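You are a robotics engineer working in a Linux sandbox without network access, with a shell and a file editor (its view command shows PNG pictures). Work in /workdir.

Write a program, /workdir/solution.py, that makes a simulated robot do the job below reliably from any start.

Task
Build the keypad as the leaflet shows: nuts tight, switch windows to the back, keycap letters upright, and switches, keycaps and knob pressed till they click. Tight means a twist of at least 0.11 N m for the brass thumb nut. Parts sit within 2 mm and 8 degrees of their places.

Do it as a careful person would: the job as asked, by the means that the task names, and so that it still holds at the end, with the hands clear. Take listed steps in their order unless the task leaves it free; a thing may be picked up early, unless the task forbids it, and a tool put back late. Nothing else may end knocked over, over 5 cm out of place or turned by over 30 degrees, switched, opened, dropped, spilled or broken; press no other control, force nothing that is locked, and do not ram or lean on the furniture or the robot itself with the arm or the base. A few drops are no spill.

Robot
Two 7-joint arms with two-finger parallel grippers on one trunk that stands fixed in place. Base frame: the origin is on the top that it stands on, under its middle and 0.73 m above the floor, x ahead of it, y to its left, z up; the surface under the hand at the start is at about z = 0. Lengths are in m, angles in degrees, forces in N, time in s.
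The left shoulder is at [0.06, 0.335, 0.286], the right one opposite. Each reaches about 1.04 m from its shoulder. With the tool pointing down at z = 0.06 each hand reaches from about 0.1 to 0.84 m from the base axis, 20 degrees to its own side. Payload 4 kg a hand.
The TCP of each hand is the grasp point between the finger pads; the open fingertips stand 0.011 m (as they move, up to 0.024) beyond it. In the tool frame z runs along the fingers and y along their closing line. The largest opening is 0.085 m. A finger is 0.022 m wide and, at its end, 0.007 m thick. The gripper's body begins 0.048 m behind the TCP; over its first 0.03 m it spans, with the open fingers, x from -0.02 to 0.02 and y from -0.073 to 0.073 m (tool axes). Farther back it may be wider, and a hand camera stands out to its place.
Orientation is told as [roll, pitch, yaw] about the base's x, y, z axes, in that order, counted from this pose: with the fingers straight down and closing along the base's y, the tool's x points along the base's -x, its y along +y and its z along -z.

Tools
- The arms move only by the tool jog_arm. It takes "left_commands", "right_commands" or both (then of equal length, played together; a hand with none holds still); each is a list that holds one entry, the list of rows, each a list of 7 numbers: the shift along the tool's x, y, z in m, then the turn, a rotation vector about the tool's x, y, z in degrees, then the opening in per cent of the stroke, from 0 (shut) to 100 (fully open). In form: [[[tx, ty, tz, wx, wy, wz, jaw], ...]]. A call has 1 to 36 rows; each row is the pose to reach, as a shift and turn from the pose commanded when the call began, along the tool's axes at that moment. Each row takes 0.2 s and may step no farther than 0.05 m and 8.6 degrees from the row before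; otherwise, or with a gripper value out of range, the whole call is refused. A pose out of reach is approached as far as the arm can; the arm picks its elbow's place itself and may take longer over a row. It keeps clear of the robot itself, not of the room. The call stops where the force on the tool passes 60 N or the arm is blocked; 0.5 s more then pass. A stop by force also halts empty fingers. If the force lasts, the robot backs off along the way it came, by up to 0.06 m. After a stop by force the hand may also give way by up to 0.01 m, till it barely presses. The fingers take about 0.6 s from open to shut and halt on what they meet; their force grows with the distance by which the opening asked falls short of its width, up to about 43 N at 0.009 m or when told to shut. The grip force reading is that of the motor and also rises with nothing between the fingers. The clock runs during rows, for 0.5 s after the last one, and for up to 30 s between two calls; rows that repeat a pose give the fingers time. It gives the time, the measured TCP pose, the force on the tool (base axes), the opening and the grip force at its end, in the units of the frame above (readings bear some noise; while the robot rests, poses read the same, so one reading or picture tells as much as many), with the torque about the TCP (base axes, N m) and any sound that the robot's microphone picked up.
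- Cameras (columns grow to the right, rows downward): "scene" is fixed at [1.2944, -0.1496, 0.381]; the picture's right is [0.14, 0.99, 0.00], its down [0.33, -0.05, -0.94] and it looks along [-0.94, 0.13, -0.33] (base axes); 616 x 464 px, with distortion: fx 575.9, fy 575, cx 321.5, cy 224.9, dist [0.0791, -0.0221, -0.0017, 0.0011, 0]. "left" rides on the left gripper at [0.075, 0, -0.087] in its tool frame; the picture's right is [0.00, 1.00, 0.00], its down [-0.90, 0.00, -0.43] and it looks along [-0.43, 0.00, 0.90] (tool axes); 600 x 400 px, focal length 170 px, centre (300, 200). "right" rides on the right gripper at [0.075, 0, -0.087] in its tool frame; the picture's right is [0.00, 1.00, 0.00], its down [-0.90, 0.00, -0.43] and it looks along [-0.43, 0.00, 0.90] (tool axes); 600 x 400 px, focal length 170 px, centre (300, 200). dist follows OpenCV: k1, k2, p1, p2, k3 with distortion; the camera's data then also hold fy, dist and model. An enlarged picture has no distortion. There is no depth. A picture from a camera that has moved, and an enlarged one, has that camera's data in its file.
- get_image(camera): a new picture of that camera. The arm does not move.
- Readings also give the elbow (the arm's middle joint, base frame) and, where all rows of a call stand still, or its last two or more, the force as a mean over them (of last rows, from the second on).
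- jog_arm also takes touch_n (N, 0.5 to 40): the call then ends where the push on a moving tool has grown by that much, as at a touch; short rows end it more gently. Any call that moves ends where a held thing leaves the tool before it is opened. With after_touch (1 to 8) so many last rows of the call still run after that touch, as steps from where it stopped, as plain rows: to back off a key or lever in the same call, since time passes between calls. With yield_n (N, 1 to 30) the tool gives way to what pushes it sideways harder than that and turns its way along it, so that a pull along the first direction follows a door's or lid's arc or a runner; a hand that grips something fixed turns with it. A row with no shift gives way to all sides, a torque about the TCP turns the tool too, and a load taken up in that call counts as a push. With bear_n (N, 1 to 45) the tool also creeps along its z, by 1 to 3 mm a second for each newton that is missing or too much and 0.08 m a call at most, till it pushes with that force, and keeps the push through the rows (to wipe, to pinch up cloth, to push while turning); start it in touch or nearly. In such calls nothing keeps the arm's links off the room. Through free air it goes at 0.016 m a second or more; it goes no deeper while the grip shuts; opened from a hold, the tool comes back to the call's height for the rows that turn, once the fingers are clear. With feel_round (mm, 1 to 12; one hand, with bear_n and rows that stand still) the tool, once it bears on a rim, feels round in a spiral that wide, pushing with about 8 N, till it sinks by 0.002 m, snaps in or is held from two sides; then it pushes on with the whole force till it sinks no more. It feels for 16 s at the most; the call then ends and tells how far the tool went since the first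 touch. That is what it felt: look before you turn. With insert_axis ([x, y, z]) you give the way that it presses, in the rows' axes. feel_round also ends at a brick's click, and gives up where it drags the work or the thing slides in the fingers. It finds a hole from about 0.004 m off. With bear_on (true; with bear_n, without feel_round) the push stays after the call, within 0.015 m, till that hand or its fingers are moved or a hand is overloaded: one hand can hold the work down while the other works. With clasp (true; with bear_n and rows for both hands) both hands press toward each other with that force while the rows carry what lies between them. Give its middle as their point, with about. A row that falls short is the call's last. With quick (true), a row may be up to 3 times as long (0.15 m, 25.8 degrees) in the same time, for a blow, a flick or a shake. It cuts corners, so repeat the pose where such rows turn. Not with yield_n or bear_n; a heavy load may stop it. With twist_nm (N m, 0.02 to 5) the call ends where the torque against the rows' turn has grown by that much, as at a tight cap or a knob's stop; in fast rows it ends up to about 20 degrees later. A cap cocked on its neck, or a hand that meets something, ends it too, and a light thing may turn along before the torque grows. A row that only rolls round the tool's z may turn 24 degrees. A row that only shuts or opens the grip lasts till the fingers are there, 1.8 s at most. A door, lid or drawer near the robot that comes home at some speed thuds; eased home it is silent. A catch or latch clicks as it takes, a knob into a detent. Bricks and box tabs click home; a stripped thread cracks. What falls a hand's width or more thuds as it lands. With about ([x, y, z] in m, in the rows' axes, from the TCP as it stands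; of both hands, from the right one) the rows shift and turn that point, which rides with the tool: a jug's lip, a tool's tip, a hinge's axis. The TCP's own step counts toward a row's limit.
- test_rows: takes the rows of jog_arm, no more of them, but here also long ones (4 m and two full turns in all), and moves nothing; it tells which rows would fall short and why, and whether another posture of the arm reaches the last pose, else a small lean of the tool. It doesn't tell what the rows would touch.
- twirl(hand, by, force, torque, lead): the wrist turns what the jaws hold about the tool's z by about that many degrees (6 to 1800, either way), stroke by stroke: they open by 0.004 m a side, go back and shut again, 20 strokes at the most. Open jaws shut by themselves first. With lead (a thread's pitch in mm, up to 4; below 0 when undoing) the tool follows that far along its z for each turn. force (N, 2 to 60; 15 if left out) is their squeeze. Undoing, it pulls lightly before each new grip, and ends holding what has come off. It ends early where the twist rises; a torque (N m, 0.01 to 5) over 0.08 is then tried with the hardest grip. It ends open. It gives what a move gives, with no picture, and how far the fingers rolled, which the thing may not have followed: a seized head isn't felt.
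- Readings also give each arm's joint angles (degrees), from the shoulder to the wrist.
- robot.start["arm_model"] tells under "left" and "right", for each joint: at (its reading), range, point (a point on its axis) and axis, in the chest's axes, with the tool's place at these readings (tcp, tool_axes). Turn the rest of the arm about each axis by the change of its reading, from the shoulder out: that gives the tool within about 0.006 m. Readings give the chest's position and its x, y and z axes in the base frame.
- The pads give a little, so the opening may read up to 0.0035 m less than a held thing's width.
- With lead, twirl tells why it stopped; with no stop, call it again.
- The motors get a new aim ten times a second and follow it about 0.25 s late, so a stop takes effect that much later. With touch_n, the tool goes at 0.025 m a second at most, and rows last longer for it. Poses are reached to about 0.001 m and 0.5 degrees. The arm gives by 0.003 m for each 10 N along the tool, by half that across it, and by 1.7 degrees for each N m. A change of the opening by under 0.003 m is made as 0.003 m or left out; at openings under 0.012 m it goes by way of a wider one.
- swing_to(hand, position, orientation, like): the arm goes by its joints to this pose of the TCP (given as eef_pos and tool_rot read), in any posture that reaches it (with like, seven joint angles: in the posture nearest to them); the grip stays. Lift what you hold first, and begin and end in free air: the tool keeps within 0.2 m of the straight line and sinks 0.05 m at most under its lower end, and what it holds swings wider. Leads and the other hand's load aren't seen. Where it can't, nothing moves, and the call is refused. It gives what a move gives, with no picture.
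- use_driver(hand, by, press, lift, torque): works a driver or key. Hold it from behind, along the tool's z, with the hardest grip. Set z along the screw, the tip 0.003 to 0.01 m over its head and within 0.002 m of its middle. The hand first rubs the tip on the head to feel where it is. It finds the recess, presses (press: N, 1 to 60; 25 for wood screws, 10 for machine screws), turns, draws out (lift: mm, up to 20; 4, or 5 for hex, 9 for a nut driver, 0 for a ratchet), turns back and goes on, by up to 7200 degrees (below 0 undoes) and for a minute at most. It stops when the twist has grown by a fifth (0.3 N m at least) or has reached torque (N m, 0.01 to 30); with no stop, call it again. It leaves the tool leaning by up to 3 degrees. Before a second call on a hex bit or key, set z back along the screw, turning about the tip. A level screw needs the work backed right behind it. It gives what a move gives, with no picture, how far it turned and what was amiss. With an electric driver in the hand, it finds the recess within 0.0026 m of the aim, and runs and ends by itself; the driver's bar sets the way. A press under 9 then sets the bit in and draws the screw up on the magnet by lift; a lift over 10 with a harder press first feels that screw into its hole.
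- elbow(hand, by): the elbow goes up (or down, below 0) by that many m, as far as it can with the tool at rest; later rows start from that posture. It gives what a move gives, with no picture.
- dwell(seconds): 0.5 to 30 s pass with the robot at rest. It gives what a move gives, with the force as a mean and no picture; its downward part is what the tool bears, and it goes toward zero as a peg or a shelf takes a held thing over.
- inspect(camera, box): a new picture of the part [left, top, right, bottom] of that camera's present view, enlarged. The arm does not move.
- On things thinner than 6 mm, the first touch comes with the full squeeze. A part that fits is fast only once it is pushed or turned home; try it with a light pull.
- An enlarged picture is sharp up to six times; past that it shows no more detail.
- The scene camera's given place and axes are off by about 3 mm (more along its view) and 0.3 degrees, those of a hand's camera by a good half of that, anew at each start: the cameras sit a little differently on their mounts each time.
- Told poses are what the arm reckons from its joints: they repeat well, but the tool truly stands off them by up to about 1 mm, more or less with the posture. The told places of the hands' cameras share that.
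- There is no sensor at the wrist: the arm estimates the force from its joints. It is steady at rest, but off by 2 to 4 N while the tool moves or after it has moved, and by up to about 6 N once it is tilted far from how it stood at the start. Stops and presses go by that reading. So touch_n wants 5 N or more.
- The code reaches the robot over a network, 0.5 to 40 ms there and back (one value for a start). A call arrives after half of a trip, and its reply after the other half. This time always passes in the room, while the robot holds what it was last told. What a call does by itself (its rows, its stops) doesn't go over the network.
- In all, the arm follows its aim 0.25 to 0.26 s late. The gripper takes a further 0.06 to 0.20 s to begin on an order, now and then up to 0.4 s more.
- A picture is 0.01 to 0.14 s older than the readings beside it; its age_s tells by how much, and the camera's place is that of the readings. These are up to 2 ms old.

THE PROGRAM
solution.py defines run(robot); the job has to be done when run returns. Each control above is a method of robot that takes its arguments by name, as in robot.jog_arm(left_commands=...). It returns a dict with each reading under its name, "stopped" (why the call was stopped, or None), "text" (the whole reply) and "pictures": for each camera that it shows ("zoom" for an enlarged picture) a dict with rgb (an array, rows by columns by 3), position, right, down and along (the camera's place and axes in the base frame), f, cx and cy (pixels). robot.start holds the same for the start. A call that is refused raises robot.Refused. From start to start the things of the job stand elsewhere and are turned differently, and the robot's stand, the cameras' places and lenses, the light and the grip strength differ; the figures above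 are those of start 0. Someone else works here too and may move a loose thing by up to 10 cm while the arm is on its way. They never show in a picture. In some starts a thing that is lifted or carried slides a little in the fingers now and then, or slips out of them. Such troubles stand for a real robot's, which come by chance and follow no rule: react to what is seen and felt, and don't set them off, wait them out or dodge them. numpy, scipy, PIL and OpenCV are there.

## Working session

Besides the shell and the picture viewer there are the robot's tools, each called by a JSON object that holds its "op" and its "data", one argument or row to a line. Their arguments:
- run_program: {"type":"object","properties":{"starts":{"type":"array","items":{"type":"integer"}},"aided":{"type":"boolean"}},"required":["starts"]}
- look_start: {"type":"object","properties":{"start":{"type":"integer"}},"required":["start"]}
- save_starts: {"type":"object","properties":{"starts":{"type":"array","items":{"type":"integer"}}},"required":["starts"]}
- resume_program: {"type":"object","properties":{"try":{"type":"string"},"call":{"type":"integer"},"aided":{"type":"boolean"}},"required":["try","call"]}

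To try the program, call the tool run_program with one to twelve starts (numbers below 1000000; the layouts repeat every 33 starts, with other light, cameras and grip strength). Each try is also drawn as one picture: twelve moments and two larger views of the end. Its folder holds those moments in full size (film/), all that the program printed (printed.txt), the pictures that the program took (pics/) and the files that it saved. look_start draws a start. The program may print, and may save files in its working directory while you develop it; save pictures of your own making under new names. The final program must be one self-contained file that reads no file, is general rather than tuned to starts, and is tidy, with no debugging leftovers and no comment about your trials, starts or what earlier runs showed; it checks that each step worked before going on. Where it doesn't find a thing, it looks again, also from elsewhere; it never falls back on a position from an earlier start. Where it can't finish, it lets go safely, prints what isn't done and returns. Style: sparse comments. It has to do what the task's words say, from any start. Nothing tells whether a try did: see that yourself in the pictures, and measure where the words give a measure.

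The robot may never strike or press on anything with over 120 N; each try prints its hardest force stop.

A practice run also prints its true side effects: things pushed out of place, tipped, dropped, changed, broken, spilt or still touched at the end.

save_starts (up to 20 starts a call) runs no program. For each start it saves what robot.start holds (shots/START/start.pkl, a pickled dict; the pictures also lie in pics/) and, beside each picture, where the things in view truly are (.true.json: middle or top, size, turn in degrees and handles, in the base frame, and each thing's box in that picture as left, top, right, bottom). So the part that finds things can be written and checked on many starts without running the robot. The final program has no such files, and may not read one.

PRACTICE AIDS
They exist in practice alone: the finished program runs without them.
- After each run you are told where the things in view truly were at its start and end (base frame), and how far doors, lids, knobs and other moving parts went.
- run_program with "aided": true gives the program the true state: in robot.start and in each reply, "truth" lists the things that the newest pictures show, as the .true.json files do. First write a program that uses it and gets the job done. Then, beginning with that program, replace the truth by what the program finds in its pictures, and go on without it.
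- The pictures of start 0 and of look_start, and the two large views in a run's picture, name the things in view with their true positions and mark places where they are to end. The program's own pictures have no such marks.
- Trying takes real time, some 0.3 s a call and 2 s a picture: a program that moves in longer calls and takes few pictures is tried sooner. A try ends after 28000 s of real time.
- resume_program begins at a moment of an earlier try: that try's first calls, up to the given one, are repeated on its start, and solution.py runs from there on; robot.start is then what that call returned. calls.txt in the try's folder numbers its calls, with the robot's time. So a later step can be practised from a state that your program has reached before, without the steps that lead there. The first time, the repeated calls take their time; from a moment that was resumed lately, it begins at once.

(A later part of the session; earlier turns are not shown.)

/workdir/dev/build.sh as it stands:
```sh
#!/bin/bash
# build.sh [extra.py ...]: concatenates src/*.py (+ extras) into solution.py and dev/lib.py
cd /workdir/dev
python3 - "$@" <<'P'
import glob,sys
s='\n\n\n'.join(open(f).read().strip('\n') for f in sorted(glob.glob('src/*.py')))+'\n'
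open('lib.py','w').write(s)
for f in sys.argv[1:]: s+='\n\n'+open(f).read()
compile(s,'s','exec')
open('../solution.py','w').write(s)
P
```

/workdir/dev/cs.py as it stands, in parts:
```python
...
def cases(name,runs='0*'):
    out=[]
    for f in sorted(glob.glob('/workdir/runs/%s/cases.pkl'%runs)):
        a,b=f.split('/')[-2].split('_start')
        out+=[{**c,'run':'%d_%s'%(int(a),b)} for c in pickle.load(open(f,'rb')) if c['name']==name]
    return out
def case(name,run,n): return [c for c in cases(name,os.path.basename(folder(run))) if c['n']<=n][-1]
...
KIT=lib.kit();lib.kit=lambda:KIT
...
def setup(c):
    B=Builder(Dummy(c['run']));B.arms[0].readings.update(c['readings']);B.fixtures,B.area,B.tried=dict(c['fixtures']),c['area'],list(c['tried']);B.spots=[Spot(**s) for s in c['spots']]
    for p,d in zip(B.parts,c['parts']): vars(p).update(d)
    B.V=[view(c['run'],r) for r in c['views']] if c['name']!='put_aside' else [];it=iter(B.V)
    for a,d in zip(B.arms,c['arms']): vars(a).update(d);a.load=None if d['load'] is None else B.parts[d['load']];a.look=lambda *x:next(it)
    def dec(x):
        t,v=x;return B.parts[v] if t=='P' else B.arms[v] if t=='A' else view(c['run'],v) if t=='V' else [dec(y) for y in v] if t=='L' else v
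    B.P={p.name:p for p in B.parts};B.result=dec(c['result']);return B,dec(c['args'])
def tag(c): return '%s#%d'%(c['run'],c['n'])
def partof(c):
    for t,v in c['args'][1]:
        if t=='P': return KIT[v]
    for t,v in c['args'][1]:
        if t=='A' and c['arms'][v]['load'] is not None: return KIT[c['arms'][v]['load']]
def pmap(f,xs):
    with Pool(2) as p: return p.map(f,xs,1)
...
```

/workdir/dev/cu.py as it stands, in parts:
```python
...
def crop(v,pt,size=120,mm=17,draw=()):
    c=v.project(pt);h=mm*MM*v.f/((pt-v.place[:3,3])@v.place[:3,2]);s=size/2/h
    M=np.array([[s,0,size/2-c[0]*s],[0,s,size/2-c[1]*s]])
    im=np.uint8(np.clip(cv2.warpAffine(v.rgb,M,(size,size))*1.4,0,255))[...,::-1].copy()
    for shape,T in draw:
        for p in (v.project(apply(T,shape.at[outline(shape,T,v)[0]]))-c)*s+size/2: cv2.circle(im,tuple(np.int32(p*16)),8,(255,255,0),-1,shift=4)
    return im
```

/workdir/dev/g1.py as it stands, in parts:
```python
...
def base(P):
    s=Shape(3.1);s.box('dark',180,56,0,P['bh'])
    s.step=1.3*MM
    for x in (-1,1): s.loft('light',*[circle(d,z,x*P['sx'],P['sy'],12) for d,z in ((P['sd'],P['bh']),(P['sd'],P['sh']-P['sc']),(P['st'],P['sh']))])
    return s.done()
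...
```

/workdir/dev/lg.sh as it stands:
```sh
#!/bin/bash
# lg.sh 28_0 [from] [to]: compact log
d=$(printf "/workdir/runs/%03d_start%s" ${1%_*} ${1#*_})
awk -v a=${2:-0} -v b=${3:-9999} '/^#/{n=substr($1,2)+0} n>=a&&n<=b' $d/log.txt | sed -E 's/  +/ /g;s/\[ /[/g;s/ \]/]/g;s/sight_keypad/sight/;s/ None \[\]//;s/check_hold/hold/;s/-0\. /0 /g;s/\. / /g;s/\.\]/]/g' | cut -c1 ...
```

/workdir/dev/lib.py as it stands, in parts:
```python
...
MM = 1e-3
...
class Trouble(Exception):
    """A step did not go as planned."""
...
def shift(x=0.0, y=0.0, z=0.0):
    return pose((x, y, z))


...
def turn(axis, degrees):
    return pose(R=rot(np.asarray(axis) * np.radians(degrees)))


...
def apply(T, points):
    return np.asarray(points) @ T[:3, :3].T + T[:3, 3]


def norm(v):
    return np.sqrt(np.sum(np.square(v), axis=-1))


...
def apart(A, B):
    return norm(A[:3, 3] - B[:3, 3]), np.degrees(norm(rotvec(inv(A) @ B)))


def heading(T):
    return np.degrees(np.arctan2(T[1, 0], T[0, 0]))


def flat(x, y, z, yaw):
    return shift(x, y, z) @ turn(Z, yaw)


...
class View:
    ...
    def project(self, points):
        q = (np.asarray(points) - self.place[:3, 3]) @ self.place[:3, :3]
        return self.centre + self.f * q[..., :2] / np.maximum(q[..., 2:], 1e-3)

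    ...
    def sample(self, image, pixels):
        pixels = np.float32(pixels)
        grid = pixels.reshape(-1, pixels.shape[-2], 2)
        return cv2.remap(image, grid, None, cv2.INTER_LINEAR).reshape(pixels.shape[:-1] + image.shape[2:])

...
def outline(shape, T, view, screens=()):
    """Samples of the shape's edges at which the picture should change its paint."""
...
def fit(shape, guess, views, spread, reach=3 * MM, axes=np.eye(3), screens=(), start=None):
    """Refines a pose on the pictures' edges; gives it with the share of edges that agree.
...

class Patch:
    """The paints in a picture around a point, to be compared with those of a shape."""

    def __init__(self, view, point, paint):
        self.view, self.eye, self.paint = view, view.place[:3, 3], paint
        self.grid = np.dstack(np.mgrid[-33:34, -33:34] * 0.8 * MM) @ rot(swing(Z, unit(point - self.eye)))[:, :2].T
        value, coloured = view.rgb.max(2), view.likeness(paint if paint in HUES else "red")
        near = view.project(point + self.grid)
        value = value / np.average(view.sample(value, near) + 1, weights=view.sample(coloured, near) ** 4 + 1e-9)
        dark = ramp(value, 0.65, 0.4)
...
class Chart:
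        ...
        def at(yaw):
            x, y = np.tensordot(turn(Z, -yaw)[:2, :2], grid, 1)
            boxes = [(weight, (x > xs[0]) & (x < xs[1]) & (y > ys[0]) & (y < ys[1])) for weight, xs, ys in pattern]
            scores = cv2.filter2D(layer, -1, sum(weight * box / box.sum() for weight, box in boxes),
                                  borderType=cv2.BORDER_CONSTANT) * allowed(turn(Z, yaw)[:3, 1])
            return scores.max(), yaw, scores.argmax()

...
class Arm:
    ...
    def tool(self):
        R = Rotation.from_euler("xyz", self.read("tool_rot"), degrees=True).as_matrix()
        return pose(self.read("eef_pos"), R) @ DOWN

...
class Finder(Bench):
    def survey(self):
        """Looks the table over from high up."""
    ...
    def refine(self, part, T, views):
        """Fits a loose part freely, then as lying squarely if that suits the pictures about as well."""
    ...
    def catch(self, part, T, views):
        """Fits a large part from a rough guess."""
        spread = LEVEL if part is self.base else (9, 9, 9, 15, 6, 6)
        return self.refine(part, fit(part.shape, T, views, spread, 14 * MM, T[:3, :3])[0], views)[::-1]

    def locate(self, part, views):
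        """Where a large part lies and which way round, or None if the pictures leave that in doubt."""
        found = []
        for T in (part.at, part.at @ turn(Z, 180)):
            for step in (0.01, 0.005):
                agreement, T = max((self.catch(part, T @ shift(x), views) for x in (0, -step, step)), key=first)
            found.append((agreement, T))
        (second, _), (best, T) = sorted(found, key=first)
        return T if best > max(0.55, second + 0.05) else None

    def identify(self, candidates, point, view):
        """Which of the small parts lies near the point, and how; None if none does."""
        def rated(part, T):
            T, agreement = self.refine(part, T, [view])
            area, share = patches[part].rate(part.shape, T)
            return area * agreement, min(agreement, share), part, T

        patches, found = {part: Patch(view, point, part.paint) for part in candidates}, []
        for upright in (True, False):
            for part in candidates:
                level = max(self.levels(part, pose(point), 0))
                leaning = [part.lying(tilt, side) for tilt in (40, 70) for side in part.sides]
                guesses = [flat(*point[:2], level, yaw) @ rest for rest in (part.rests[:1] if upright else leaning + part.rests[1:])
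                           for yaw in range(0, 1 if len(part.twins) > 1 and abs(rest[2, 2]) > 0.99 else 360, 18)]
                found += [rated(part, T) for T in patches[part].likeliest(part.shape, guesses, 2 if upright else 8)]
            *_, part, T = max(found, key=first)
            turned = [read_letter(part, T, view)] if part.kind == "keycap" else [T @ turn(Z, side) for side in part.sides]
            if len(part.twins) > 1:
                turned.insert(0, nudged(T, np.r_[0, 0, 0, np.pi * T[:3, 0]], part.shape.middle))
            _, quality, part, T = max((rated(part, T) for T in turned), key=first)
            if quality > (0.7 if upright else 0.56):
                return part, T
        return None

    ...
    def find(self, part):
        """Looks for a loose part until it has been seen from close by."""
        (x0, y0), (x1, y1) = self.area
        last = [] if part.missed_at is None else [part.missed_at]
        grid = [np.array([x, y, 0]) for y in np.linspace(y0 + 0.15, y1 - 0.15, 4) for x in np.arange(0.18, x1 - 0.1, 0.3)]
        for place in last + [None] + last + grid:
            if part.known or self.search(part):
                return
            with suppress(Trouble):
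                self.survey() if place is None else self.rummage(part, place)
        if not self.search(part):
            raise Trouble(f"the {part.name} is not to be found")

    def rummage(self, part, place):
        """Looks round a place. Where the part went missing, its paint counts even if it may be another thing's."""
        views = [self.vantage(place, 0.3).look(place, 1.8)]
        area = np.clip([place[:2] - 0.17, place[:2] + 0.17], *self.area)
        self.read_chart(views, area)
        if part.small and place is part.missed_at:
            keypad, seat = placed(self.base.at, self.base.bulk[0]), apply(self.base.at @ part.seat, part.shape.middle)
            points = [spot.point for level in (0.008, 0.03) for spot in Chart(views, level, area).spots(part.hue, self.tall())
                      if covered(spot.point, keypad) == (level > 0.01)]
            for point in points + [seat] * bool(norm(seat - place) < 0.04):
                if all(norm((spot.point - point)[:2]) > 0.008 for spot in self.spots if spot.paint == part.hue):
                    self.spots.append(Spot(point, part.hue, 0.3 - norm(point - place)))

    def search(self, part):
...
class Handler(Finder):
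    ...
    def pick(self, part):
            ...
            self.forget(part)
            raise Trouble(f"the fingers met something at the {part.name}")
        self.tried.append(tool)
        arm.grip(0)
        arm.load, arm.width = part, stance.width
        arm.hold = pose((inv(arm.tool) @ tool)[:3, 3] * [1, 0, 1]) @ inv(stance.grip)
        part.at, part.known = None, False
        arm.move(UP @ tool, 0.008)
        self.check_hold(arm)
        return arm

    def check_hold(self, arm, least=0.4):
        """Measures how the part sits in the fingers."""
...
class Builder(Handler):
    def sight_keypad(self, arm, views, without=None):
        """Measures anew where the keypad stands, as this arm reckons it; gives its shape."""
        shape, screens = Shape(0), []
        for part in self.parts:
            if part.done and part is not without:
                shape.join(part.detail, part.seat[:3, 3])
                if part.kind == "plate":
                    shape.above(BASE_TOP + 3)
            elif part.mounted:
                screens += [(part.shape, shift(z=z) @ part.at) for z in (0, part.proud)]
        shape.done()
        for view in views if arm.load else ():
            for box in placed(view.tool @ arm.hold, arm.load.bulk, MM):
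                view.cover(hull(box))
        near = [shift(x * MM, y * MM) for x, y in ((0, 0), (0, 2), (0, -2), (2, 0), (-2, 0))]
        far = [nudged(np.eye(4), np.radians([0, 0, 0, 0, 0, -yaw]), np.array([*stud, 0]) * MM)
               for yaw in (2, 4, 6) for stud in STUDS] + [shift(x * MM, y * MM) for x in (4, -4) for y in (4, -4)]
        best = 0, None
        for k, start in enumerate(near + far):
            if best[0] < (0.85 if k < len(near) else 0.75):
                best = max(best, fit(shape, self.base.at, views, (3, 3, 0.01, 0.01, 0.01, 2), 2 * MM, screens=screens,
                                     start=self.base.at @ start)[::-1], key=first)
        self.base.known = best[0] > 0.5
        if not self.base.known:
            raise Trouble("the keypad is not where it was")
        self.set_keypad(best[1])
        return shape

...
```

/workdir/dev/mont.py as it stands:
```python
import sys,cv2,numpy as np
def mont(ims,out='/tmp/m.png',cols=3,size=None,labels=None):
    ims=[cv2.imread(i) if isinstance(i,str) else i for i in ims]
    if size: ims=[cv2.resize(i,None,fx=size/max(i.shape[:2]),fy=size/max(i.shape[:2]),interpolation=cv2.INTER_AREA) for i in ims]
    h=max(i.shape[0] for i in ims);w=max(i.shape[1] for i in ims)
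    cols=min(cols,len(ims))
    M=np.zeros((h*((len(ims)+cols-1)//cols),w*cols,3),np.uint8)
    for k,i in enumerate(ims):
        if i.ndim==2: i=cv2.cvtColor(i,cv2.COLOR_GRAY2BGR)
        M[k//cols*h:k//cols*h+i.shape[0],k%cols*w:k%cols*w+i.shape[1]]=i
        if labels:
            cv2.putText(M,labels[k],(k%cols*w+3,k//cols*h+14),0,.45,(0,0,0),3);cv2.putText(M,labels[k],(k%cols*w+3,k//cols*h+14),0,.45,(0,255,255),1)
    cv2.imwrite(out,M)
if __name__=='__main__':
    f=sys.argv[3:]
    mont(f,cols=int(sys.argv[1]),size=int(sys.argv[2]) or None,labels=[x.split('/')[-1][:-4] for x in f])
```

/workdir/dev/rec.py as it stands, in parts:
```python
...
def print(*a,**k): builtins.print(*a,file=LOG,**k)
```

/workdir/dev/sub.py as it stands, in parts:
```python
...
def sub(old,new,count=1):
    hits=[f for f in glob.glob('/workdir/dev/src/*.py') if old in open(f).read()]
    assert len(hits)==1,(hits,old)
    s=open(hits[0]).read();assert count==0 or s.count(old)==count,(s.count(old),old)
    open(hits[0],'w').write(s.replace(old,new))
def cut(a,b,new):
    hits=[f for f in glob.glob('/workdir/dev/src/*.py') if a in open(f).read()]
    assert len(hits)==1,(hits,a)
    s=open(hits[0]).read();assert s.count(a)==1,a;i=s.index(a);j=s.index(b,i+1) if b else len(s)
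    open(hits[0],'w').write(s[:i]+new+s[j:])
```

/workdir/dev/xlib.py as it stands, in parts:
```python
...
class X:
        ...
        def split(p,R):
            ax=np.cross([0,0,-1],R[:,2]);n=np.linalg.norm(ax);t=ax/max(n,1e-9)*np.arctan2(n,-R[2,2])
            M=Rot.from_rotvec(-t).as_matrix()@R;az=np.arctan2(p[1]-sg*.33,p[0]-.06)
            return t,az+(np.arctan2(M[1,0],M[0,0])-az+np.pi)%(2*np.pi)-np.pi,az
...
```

```bash
cd /workdir/dev && cat > /tmp/t1.py <<'E'
from cs import *
import time
SL=np.array([flat(x, y, 0, yaw) for x, y in itertools.product(np.arange(-15, 16, 1.5) * MM, repeat=2) for yaw in range(-6, 7)])
def contrast(shape,poses,views):
    score=np.zeros(len(poses))
    for view in views:
        index,normal,_=outline(shape,poses[len(poses)//2],view)
        if len(index):
            pixels=view.project(shape.at[index]@poses[:,:3,:3].swapaxes(1,2)+poses[:,None,:3,3])
            image=np.where(view.free[...,None],np.log(view.rgb+8),np.nan)
            step=view.sample(image,pixels+2.5*normal)-view.sample(image,pixels-2.5*normal)
            score+=np.nansum(np.tanh(K*norm(step)),1)
    return score
def loc(B,part,views):
    found=[]
    for T in (part.at,part.at@turn(Z,180)):
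        fits=[max((B.catch(part,T@shift(x),views) for x in (0,-.01,.01)),key=first)]
        poses=fits[0][1]@SL
        fits+=[B.refine(part,T,views)[::-1] for T in poses[np.argsort(contrast(part.shape,poses,views))[-12:]]]
        found.append(max(((a*contrast(part.shape,T[None],views)[0],a,T) for a,T in fits),key=first))
    return sorted(found,key=first)
def f(c):
    B,a=setup(c);t=time.time()
    part,views=a
    T0=loc(B,part,views)[1]
    rng=np.random.default_rng(1);out=[]
    P=[T0[2]@flat(*rng.uniform(-.012,.012,2),0,rng.uniform(-4,4)) for _ in range(8)]
    r=[];t=time.time()
    for part.at in P:
        (s2,s,_),(s1,b,T)=loc(B,part,views);d=apart(T,T0[2]);r.append((d[0]<.0015 and d[1]<1.5,b,b-s,s1/s2))
    t=time.time()-t
    r=np.array(r);ok=r[:,0]>0
    return '%s %s %.2f d%s %d/8 min %.2f ratio %.2f bad %.2f %.2f %.1fs'%(tag(c),part.name,T0[1],B.result is not None and np.round(np.array(apart(T0[2],B.result))*[1e3,1],1),ok.sum(),r[ok,1].min(initial=1),r[ok,3].min(initial=9),r[~ok,1].max(initial=0),r[~ok,3].max(initial=0),t/8)
K=2.
for l in sorted(pmap(f,cases('locate')),key=lambda l:l.split()[1]): print(l)
E
OMP_NUM_THREADS=1 python3 - < /tmp/t1.py
```

```text
30_36#53 base 0.78 d[0.5 0.2] 8/8 min 0.68 ratio 1.37 bad 0.00 0.00 0.8s
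30_36#75 base 0.97 d[0.1 0. ] 8/8 min 0.96 ratio 1.97 bad 0.00 0.00 0.8s
30_37#52 base 0.97 d[0.1 0. ] 8/8 min 0.97 ratio 1.51 bad 0.00 0.00 0.7s
30_37#74 base 0.94 d[0.1 0. ] 8/8 min 0.94 ratio 1.61 bad 0.00 0.00 0.7s
30_41#52 base 0.96 d[0.1 0. ] 8/8 min 0.94 ratio 1.81 bad 0.00 0.00 0.7s
30_41#74 base 0.94 d[0. 0.] 8/8 min 0.94 ratio 1.76 bad 0.00 0.00 0.8s
30_42#53 base 1.00 d[0.2 0. ] 8/8 min 1.00 ratio 1.87 bad 0.00 0.00 0.8s
30_42#75 base 0.93 d[0. 0.] 8/8 min 0.93 ratio 1.63 bad 0.00 0.00 0.8s
30_43#53 base 0.99 d[0. 0.] 8/8 min 0.99 ratio 1.92 bad 0.00 0.00 0.8s
30_43#76 base 0.96 d[0.1 0. ] 8/8 min 0.96 ratio 1.77 bad 0.00 0.00 0.8s
30_46#53 base 0.96 d[  6.7 180. ] 8/8 min 0.96 ratio 1.59 bad 0.00 0.00 0.8s
30_46#88 base 0.95 dFalse 8/8 min 0.95 ratio 1.83 bad 0.00 0.00 0.8s
30_46#94 base 0.97 dFalse 8/8 min 0.97 ratio 1.65 bad 0.00 0.00 0.8s
30_46#133 base 0.87 d[0.2 0.1] 8/8 min 0.87 ratio 1.61 bad 0.00 0.00 0.8s
30_50#53 base 0.94 d[0.1 0.1] 8/8 min 0.93 ratio 2.05 bad 0.00 0.00 0.7s
30_62#52 base 0.87 d[0.1 0. ] 8/8 min 0.87 ratio 1.79 bad 0.00 0.00 0.9s
30_36#79 board 0.97 d[0. 0.] 8/8 min 0.97 ratio 2.04 bad 0.00 0.00 1.1s
30_37#79 board 0.97 d[0. 0.] 8/8 min 0.97 ratio 1.83 bad 0.00 0.00 1.4s
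30_41#78 board 0.96 d[0. 0.] 8/8 min 0.96 ratio 2.21 bad 0.00 0.00 1.3s
30_42#79 board 0.97 d[0. 0.] 8/8 min 0.97 ratio 2.15 bad 0.00 0.00 1.5s
30_42#95 board 0.98 d[0. 0.] 8/8 min 0.98 ratio 2.19 bad 0.00 0.00 1.3s
30_43#80 board 0.94 d[0. 0.] 8/8 min 0.94 ratio 2.11 bad 0.00 0.00 1.3s
30_46#57 board 0.95 d[0. 0.] 8/8 min 0.95 ratio 1.87 bad 0.00 0.00 1.5s
30_46#137 board 0.95 d[0. 0.] 8/8 min 0.95 ratio 1.79 bad 0.00 0.00 1.5s
30_50#57 board 0.94 d[0. 0.] 8/8 min 0.94 ratio 2.16 bad 0.00 0.00 1.5s
30_50#77 board 0.90 d[0. 0.] 8/8 min 0.90 ratio 2.12 bad 0.00 0.00 1.1s
30_62#57 board 0.98 d[0. 0.] 8/8 min 0.98 ratio 2.28 bad 0.00 0.00 1.2s
30_36#111 plate 1.00 d[0. 0.] 8/8 min 1.00 ratio 2.20 bad 0.00 0.00 1.5s
30_37#113 plate 1.00 d[0. 0.] 8/8 min 1.00 ratio 2.10 bad 0.00 0.00 1.6s
30_41#113 plate 1.00 d[0. 0.] 8/8 min 1.00 ratio 2.05 bad 0.00 0.00 1.9s
30_41#137 plate 1.00 d[0. 0.] 8/8 min 1.00 ratio 2.46 bad 0.00 0.00 2.1s
30_42#130 plate 1.00 d[0. 0.] 8/8 min 1.00 ratio 2.16 bad 0.00 0.00 1.6s
30_42#309 plate 0.32 dFalse 0/8 min 1.00 ratio 9.00 bad 0.94 4.10 1.3s
30_42#350 plate 0.93 d[0. 0.] 8/8 min 0.93 ratio 1.41 bad 0.00 0.00 1.0s
30_43#116 plate 1.00 d[0. 0.] 8/8 min 1.00 ratio 2.10 bad 0.00 0.00 1.7s
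30_46#169 plate 1.00 d[0. 0.] 8/8 min 1.00 ratio 2.31 bad 0.00 0.00 1.5s
30_46#188 plate 1.00 d[0. 0.] 8/8 min 1.00 ratio 2.08 bad 0.00 0.00 1.0s
30_50#111 plate 0.99 d[0. 0.] 8/8 min 0.99 ratio 2.12 bad 0.00 0.00 1.6s
30_50#125 plate 1.00 d[0. 0.] 8/8 min 1.00 ratio 2.20 bad 0.00 0.00 1.8s
30_62#89 plate 0.98 d[0. 0.] 8/8 min 0.98 ratio 2.18 bad 0.00 0.00 1.7s
```

```bash
cd /workdir/dev && cat sub.py && python3 - <<'E'
from sub import *
sub('''        found = []
        for T in (part.at, part.at @ turn(Z, 180)):
            for step in (0.01, 0.005):
                agreement, T = max((self.catch(part, T @ shift(x), views) for x in (0, -step, step)), key=first)
            found.append((agreement, T))
        (second, _), (best, T) = sorted(found, key=first)
        return T if best > max(0.55, second + 0.05) else None
''','''        found, steps = [], np.linspace(-15, 15, 21) * MM
        moves = np.array([flat(x, y, 0, yaw) for x in steps for y in steps for yaw in range(-6, 7)])
        for guess in (part.at, part.at @ turn(Z, 180)):
            fits = [max((self.catch(part, guess @ shift(x), views) for x in (0, -0.01, 0.01)), key=first)]
            poses = fits[0][1] @ moves
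            fits += [self.refine(part, T, views)[::-1] for T in poses[np.argsort(contrast(part.shape, poses, views))[-12:]]]
            found.append(max(((agreement * contrast(part.shape, T[None], views)[0], agreement, T) for agreement, T in fits),
                             key=first))
        (second, *_), (best, agreement, T) = sorted(found, key=first)
        return T if agreement > 0.55 and best > 1.2 * second else None
''')
sub('''class Patch:
''','''def contrast(shape, poses, views):
    """For some poses near each other, how strongly the pictures change across the shape's edges."""
    scores = np.zeros(len(poses))
    for view in views:
        index, normal, _ = outline(shape, poses[len(poses) // 2], view)
        if len(index):
            pixels = view.project(shape.at[index] @ poses[:, :3, :3].swapaxes(1, 2) + poses[:, None, :3, 3])
            image = np.where(view.free[..., None], np.log(view.rgb + 8), np.nan)
            step = view.sample(image, pixels + 2.5 * normal) - view.sample(image, pixels - 2.5 * normal)
            scores += np.nansum(np.tanh(2 * norm(step)), 1)
    return scores


class Patch:
''')
E
bash build.sh; W=150 bash lg.sh 30_42 270 360
```

```text
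import glob
def sub(old,new,count=1):
    hits=[f for f in glob.glob('/workdir/dev/src/*.py') if old in open(f).read()]
    assert len(hits)==1,(hits,old)
    s=open(hits[0]).read();assert count==0 or s.count(old)==count,(s.count(old),old)
    open(hits[0],'w').write(s.replace(old,new))
def cut(a,b,new):
    hits=[f for f in glob.glob('/workdir/dev/src/*.py') if a in open(f).read()]
    assert len(hits)==1,(hits,a)
    s=open(hits[0]).read();assert s.count(a)==1,a;i=s.index(a);j=s.index(b,i+1) if b else len(s)
    open(hits[0],'w').write(s[:i]+new+s[j:])
#273 t453/1506 sight [341.9 -177.7 0.2] y97 t0 ag0.91 d[-0.2 2.7 -0.1] r[0 0 -0.3] 
#277 t466/1527 sight [341.8 -176.9 0.3] y97 t0 ag0.92 d[-0.1 0.8 0] r[0 0 -0.7] 
#281 t478/1547 sight [341.4 -175.9 0.4] y96 t0 ag0.93 d[-0.4 1 0.1] r[0 0 -0.8] 
#285 t491/1569 sight [341 -173.9 0.4] y95 t0 ag0.93 d[-0.4 2 -0] r[0 0 -0.4] 
#289 t504/1593 sight [340.5 -173.3 0.4] y95 t0 ag0.91 d[-0.5 0.6 0] r[0 0 -0.9] 
#293 t516/1619 sight [340.8 -174.3 0.3] y93 t0 ag0.93 d[0.3 -1 -0.1] r[0 0 -1.2] 
#297 t529/1644 sight [340.8 -174.6 0.4] y92 t0 ag0.91 d[0 -0.2 0.1] r[0 0 -1.1] 
#301 t542/1712 sight [340.8 -174.6 0.4] y92 t0 ag0.16 d[5 -0.9 0] r[0 0 -4.3] !! the keypad is not where it was 
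#301 TROUBLE right nut : the keypad is not where it was
#309 t557/1725 locate plate None 
#345 t607/1778 survey 13 spots 
#350 t618/1788 locate plate [354.9 -190 16.2] y83 t1 
#358 t644/1808 sight [355.3 -189.3 0.2] y83 t0 ag0.74 d[0.5 0.6 0.2] r[0 0 0] 
#358 t644/1808 height right nut 0.16 ag0.86 d[0.1 -0.1 -1.9] r[0 0.1 0.1] 
```

```bash
cd /workdir/dev && python3 - <<'E'
from sub import *
cut('''        (x0, y0), (x1, y1) = self.area
        last = ''','''    def rummage''','''        if part.known or self.search(part):
            return
        (x0, y0), (x1, y1) = self.area
        last = [] if part.missed_at is None else [part.missed_at]
        grid = [np.array([x, y, 0]) for y in np.linspace(y0 + 0.15, y1 - 0.15, 4) for x in np.arange(0.18, x1 - 0.1, 0.3)]
        for place in last + [None] + last + grid:
            with suppress(Trouble):
                self.survey() if place is None else self.rummage(part, place)
            if self.search(part):
                return
        raise Trouble(f"the {part.name} is not to be found")

''')
E
bash build.sh; cat > reg.py <<'E'
"""regression on archived cases: python3 - runs name... < reg.py"""
from cs import *
def dd(A,B): return None if A is None or B is None else np.round(np.array(apart(A,B))*[1e3,1],1)
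def f(c):
    B,a=setup(c);p=partof(c)
    try: r=getattr(B,c['name'])(*a)
    except Trouble as e: r=str(e)
    except StopIteration: return tag(c)+' views'
    o=B.result;n=c['name'];head='%s %s %s'%(tag(c),n,p and p.name)
    if isinstance(r,str)!=isinstance(o,str): return '%s old %s new %s'%(head,o if isinstance(o,str) else 'ok',r if isinstance(r,str) else 'ok')
    if isinstance(r,str): return
    if n=='identify':
        if not r and not o: return
        if not r or not o: return '%s old %s new %s'%(head,o and o[0].name,r and r[0].name)
        d=dd(r[1],o[1]);d[1]*=len(r[0].twins)==1
        if r[0] is not o[0] or d[0]>1 or d[1]>3: return '%s %s %s %s'%(head,o[0].name,r[0].name,d)
    if n=='locate' and (dd(r,o) is None or dd(r,o)[0]>.5): return '%s %s %s'%(head,dd(r,o),r is not None)
    if n=='review' and (dd(p.at,c['after'][KIT.index(p)])>[.7,3]).any(): return '%s %s'%(head,dd(p.at,c['after'][KIT.index(p)]))
    if n=='check_hold':
        d=dd(a[0].hold,c['holds'][B.arms.index(a[0])])
        if d[0]>.4 or d[1]>2: return '%s %s'%(head,d)
    if n=='sight_keypad':
        A,O=B.base.at,c['after'][0];d=np.round([norm((A-O)[:2,3])*1e3,heading(A)-heading(O)],1)
        if d[0]>.6 or abs(d[1])>.4: return '%s %s'%(head,d)
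    if n=='height' and abs(r-o)>.0005: return '%s old %.1f new %.1f'%(head,o*1e3,r*1e3)
for n in sys.argv[2:]:
    C=cases(n,sys.argv[1]);print(n,len(C))
    for l in pmap(f,C):
        if l: print('  ',l)
E
time OMP_NUM_THREADS=1 python3 - '030*' locate identify review check_hold sight_keypad height < reg.py
```

```text
locate 40
   30_42#309 locate plate None False
   30_46#53 locate base [  6.7 180. ] True
   30_46#88 locate base None True
   30_46#94 locate base None True
identify 181
   30_43#147 identify None left nut left nut [3. 0.]
   30_62#749 identify None green keycap green keycap [ 0. 90.]
   30_62#787 identify None old green keycap new None
review 207
   30_37#560 review yellow keycap [1.4 3.2]
   30_41#252 review right nut [ 3.2 15.8]
   30_41#261 review right nut [ 2.9 13.8]
   30_42#621 review purple keycap [0.8 1.9]
   30_50#271 review right nut [1.8 3.4]
   30_50#342 review green switch old the green switch is not where it should be new ok
   30_50#352 review green switch old the green switch is not where it should be new ok
   30_50#359 review green switch old the green switch is not where it should be new ok
   30_50#368 review green switch old the green switch is not where it should be new ok
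   30_50#375 review green switch old the green switch is not where it should be new ok
   30_50#384 review green switch old the green switch is not where it should be new ok
   30_50#391 review green switch old the green switch is not where it should be new ok
   30_50#399 review green switch old the green switch is not where it should be new ok
   30_50#407 review green switch old the green switch is not where it should be new ok
   30_50#415 review green switch old the green switch is not where it should be new ok
   30_50#422 review green switch old the green switch is not where it should be new ok
   30_50#431 review green switch old the green switch is not where it should be new ok
   30_50#440 review green switch old the green switch is not where it should be new ok
   30_50#447 review green switch old the green switch is not where it should be new ok
   30_62#753 review green keycap old the green keycap is not where it should be new ok
   30_62#762 review green keycap old the green keycap is not where it should be new ok
   30_62#769 review green keycap [ 1.8 12.3]
   30_62#772 review green keycap [ 3.7 25.3]
check_hold 358
   30_36#319 check_hold green switch [1.2 4.4]
   30_36#436 check_hold green keycap [0.8 1.9]
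   30_36#489 check_hold red keycap [0.9 3.9]
   30_37#583 check_hold yellow keycap [ 5.5 39.2]
   30_37#586 check_hold yellow keycap [ 6.9 54. ]
   30_37#598 check_hold yellow keycap [0.5 6.1]
   30_41#380 check_hold green switch [1.2 2.3]
   30_41#565 check_hold red keycap [0.4 3.7]
   30_41#613 check_hold knob [2.3 0.4]
   30_41#624 check_hold knob [2.  1.1]
   30_41#635 check_hold knob [1.6 1.5]
   30_42#526 check_hold green keycap [0.5 4.4]
   30_42#545 check_hold yellow keycap [0.9 3.7]
   30_42#551 check_hold yellow keycap [0.3 2.1]
   30_43#376 check_hold blue switch [2.6 4. ]
   30_43#507 check_hold yellow keycap [ 9.8 37.4]
   30_43#544 check_hold red keycap [1.6 2.2]
   30_43#583 check_hold purple keycap [ 4.3 18.1]
   30_43#601 check_hold purple keycap [0.5 2.2]
   30_46#596 check_hold blue keycap [2.4 1. ]
   30_50#504 check_hold yellow switch [0.5 0.8]
   30_50#724 check_hold blue keycap [1.8 1.6]
   30_62#515 check_hold blue switch [0.8 0.2]
   30_62#534 check_hold blue switch [1.4 1.7]
   30_62#648 check_hold red switch [1.  2.8]
   30_62#779 check_hold green keycap [10.1  9.9]
   30_62#781 check_hold green keycap [2.4 2.4]
sight_keypad 339
   30_37#315 sight_keypad None [ 0.8 -0. ]
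   30_46#77 sight_keypad board old the keypad is not where it was new ok
height 66
   30_41#107 height board old -0.3 new 0.3
   30_62#83 height board old -0.4 new 0.1
real	2m19.524s
user	4m28.560s
sys	0m4.561s
```

```bash
cd /workdir/dev && cat > /tmp/t1.py <<'E'
from cs import *
L='30_36#319 30_37#583 30_37#586 30_41#380 30_41#613 30_41#624 30_43#376 30_43#507 30_43#544 30_43#583 30_46#596 30_50#724 30_62#534 30_62#779'.split()
def f(t):
    run,n=t.split('#');c=case('check_hold',run,int(n));B,a=setup(c);arm=a[0];p=arm.load;g=arm.tool@arm.hold
    try: B.check_hold(*a)
    except Trouble: pass
    O=arm.tool@c['holds'][B.arms.index(arm)];N=arm.tool@arm.hold;v=B.V[0];pt=apply(g,p.shape.middle)
    ims=[]
    for T in (g,O,N):
        im=crop(v,pt,230,20,[(p.detail,T)]);cv2.putText(im,'%s %.2f'%(t,fit(p.detail,T,[v],[.01]*6)[1]),(2,14),0,.45,(0,0,255));ims.append(im)
    return np.hstack(ims)
ims=pmap(f,L)
cv2.imwrite('/tmp/m.png',np.vstack([np.hstack(ims[i:i+2]) for i in range(0,len(ims),2)]))
E
OMP_NUM_THREADS=1 python3 - < /tmp/t1.py
```

```text
(no output)
```

View /tmp/m.png

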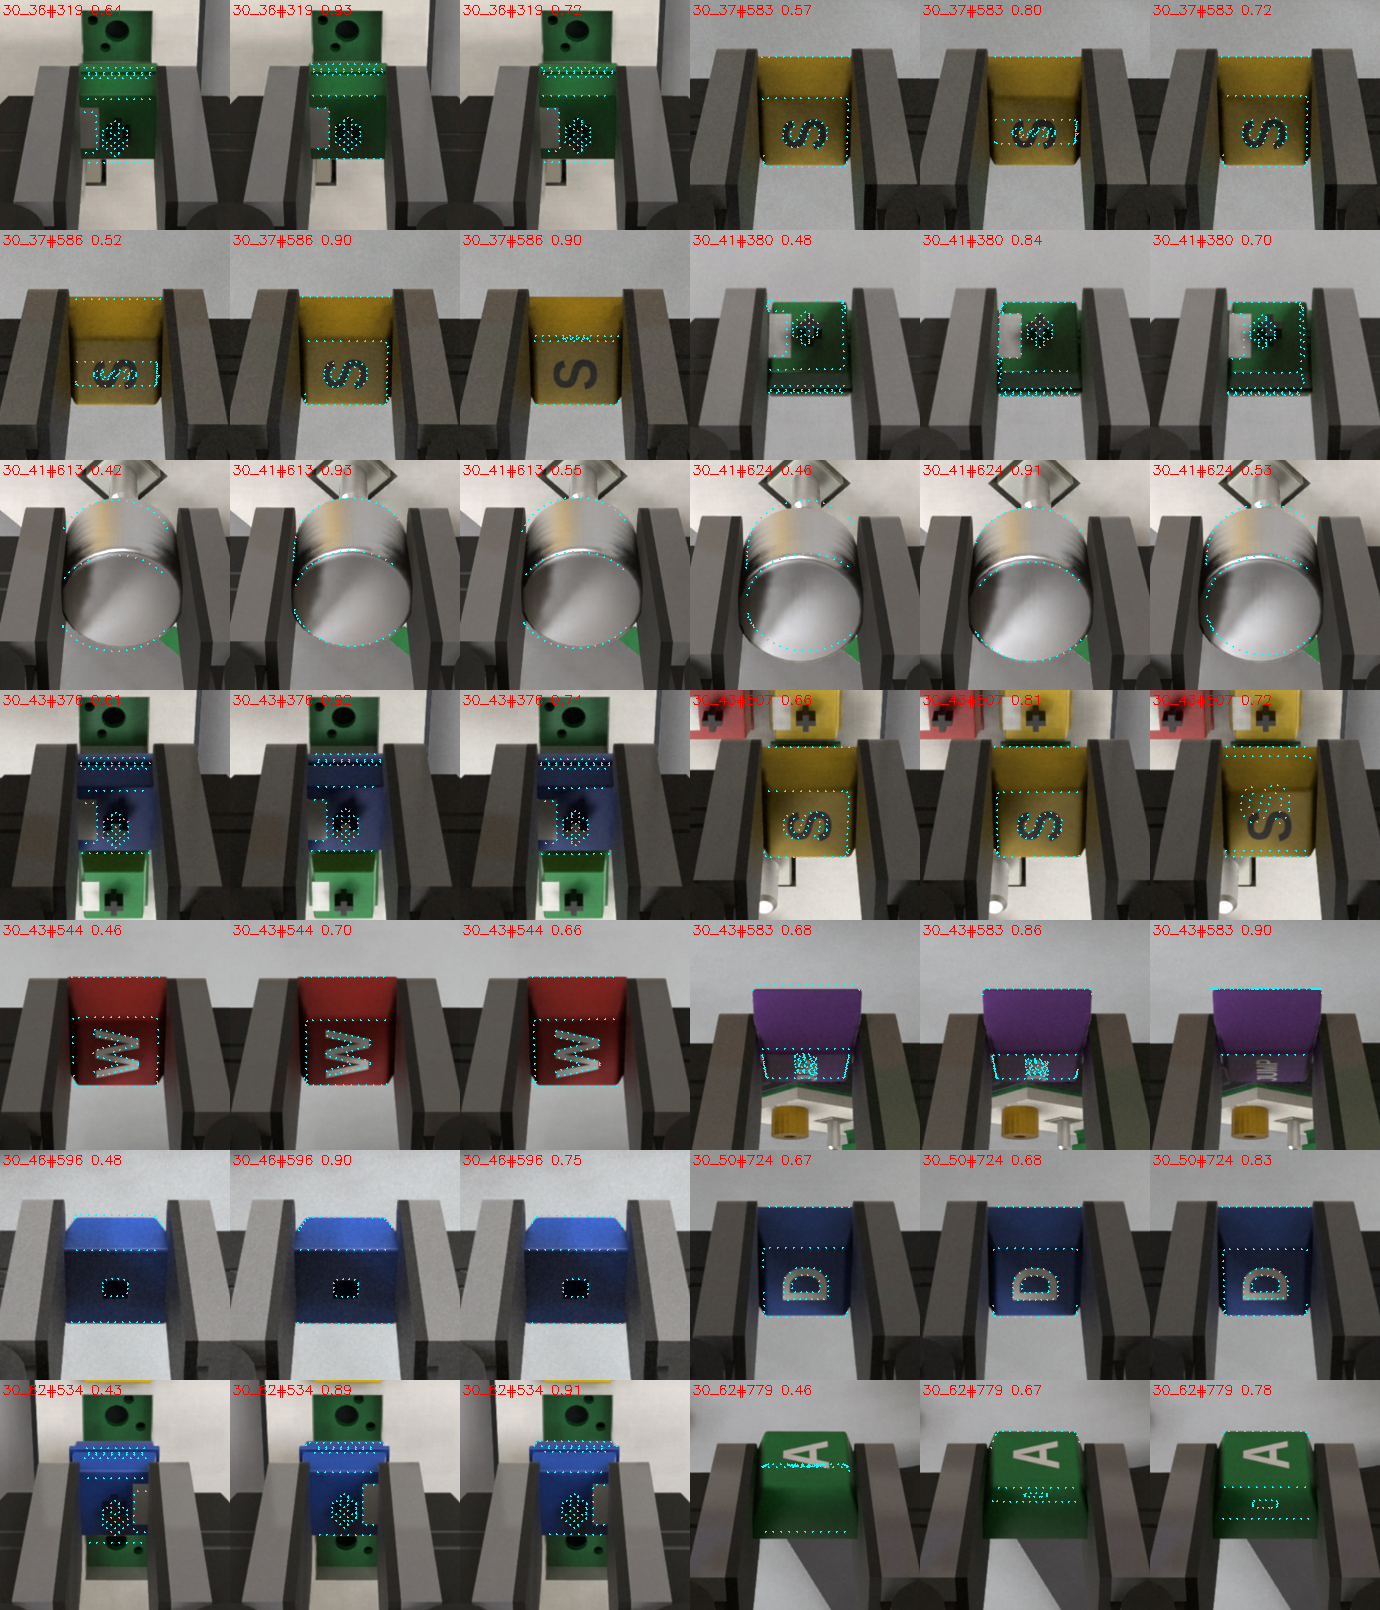

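```bash
cd /workdir/dev && cat > /tmp/t1.py <<'E'
from cs import *
ims=[]
for c in cases('check_hold'):
    if partof(c).kind!='knob': continue
    B,a=setup(c);arm=a[0];p=arm.load;g=arm.tool@arm.hold;v=B.V[0]
    O=c['holds'][B.arms.index(arm)];pt=apply(g,p.shape.middle)
    print(tag(c),arm.name[0],'w%.1f'%(arm.opening/MM),'guess',arm.hold[:3,3]/MM,'old',O[:3,3]/MM,np.degrees(O[:2,2]),'%.2f'%fit(p.detail,arm.tool@O,[v],[.01]*6)[1])
    im=crop(v,pt,330,15,[(p.detail,arm.tool@O)]);cv2.putText(im,tag(c),(2,14),0,.45,(0,0,255));ims.append(im)
ims=ims[:20]
cv2.imwrite('/tmp/m.png',np.vstack([np.hstack(ims[i:i+5]) for i in range(0,20,5)]))
E
OMP_NUM_THREADS=1 python3 - < /tmp/t1.py; for r in 36 37 41 42 43 46 50; do echo == $r; grep -n "plan knob" -A40 ../runs/030_start$r/log.txt | grep -E "jog err|press" | cut -c1-120; done
```

```text
30_36#532 r w20.9 guess [ 6.85  0.   28.13] old [ 6.76  0.25 29.24] [-27.66   0.16] 0.87
30_36#534 r w20.9 guess [ 6.76  0.25 29.24] old [ 6.24  0.31 29.74] [-27.58   0.27] 0.87
30_36#546 r w20.9 guess [-0.22  0.   26.3 ] old [-0.1  -0.07 26.22] [-1.19 -0.04] 1.00
30_36#551 r w20.9 guess [-0.1  -0.07 26.22] old [-0.27  0.18 25.87] [0.47 0.03] 0.90
30_37#724 r w20.4 guess [ 0.69  0.   26.5 ] old [ 0.65 -0.13 26.54] [-0.12 -0.08] 0.95
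30_37#729 r w20.4 guess [ 0.65 -0.13 26.54] old [ 0.68 -0.16 25.61] [ 1.69 -0.1 ] 0.86
30_41#607 r w20.9 guess [-0.08  0.   25.9 ] old [-0.51  0.13 26.02] [-0.24 -0.04] 0.94
30_41#613 r w20.9 guess [-0.51  0.13 26.02] old [-1.23  1.08 28.07] [-0.12  0.43] 0.93
30_41#624 r w20.9 guess [-1.23  1.08 28.07] old [-1.53  0.34 25.86] [0.47 0.03] 0.91
30_41#635 r w20.9 guess [-1.53  0.34 25.86] old [-2.19  0.91 26.97] [ 7.99 -0.79] 0.97
30_41#638 r w20.9 guess [-2.19  0.91 26.97] old [-1.93  0.48 26.02] [ 8.04 -0.8 ] 1.00
30_41#650 r w20.9 guess [-0.21  0.   26.6 ] old [-0.35 -0.19 27.26] [-1.78  0.05] 0.98
30_41#655 r w20.9 guess [-0.35 -0.19 27.26] old [-0.86  0.06 27.27] [-0.48  0.04] 0.88
30_42#662 l w20.8 guess [ 0.02  0.   26.  ] old [ 0.25  0.16 26.39] [-1.3  -0.03] 0.89
30_42#667 l w20.8 guess [ 0.25  0.16 26.39] old [ 0.18 -0.02 26.97] [-1.35 -0.02] 0.98
30_43#619 l w20.5 guess [ 0.1  0.  26.5] old [ 0.28  0.48 26.8 ] [-0.31  0.01] 0.97
30_43#626 l w20.5 guess [ 0.28  0.48 26.8 ] old [ 0.13  0.45 26.6 ] [-0.29  0.  ] 0.92
30_46#698 r w20.8 guess [-0.34  0.   26.4 ] old [-0.33 -0.01 25.96] [ 0.38 -0.08] 0.92
30_46#703 r w20.8 guess [-0.33 -0.01 25.96] old [ 0.06 -0.32 25.91] [-0.22 -0.21] 0.77
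30_50#789 r w20.7 guess [ 2.08  0.   28.68] old [ 1.58 -0.03 29.1 ] [-9.98  0.14] 0.98
30_50#794 r w20.7 guess [ 1.58 -0.03 29.1 ] old [ 2.21  0.15 28.69] [-9.09  0.2 ] 0.78
== 36
179-#553   jog err [ 0.2 -0.6 -9.7] F [ 0.09 -0.85  0.6 ] stopped in row 12 (right hand): the forc []
180-#555   jog err [-0.8 -0.3 -4. ] F [-1.59  1.53 -7.02] None []
181-#557   jog err [-0.7  0.  -3. ] F [-0.56 -0.4  -6.5 ] None []
182-#559 t977/2503 press True F[-2.8 -1.1 11.7]  
== 37
258-#731   jog err [ 0.6  0.4 -2.4] F [ 0.74 -1.71 -3.67] None []
259-#734 t1409/2912 press True F[-4.9 -4.3 22.7]  
== 41
199-#615   jog err [ 0.  -0.2 -7.7] F [ 0.8   0.06 -0.7 ] stopped in row 12 (right hand): the forc []
200-#617   jog err [-0.5 -0.  -7.3] F [ -3.16   3.51 -11.09] None []
201-#619   jog err [ 0.2 -0.3 -6.7] F [ 0.42  3.69 -8.98] None []
204-#626   jog err [-0.3 -1.  -9.5] F [ -2.04   2.33 -12.33] None []
205-#628   jog err [-0.1 -0.2 -8.5] F [ -0.68   1.19 -10.61] None []
206-#630   jog err [-0.  -0.5 -5.5] F [-1.82  2.69 -6.91] None []
218-#657   jog err [-0.3 -0.  -7.6] F [ -1.58   3.36 -10.01] None []
219-#659   jog err [-0.4 -0.1 -0.6] F [ 0.96  0.66 -0.21] None []
220-#667 t1250/3012 press True F[ -6.6 -13.1  32. ]  
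== 42
206-#669   jog err [-0.7  0.1 -8.1] F [  3.9   -6.04 -13.7 ] None []
207-#671   jog err [-0.1  0.3 -0.1] F [ 1.5  -1.15 -0.54] None []
208-#677 t1248/2654 press True F[-4.  12.2 26.4]  
== 43
209-#628   jog err [ 0.1  0.1 -0.8] F [ 1.19 -0.59 -1.4 ] None []
210-#635 t1162/2580 press True F[-6.  12.1 29.9]  
== 46
214-#705   jog err [-0.   0.6 -2.2] F [ 1.28  2.49 -4.4 ] None []
215-#710 t1293/2505 press True F[-5.  -5.6 31.8]  
== 50
258-#796   jog err [ 0.2  1.  -1.5] F [-1.39 -1.34 -5.75] None []
259-#801 t1459/2588 press True F[-3.1 -6.7 27.9]  
```

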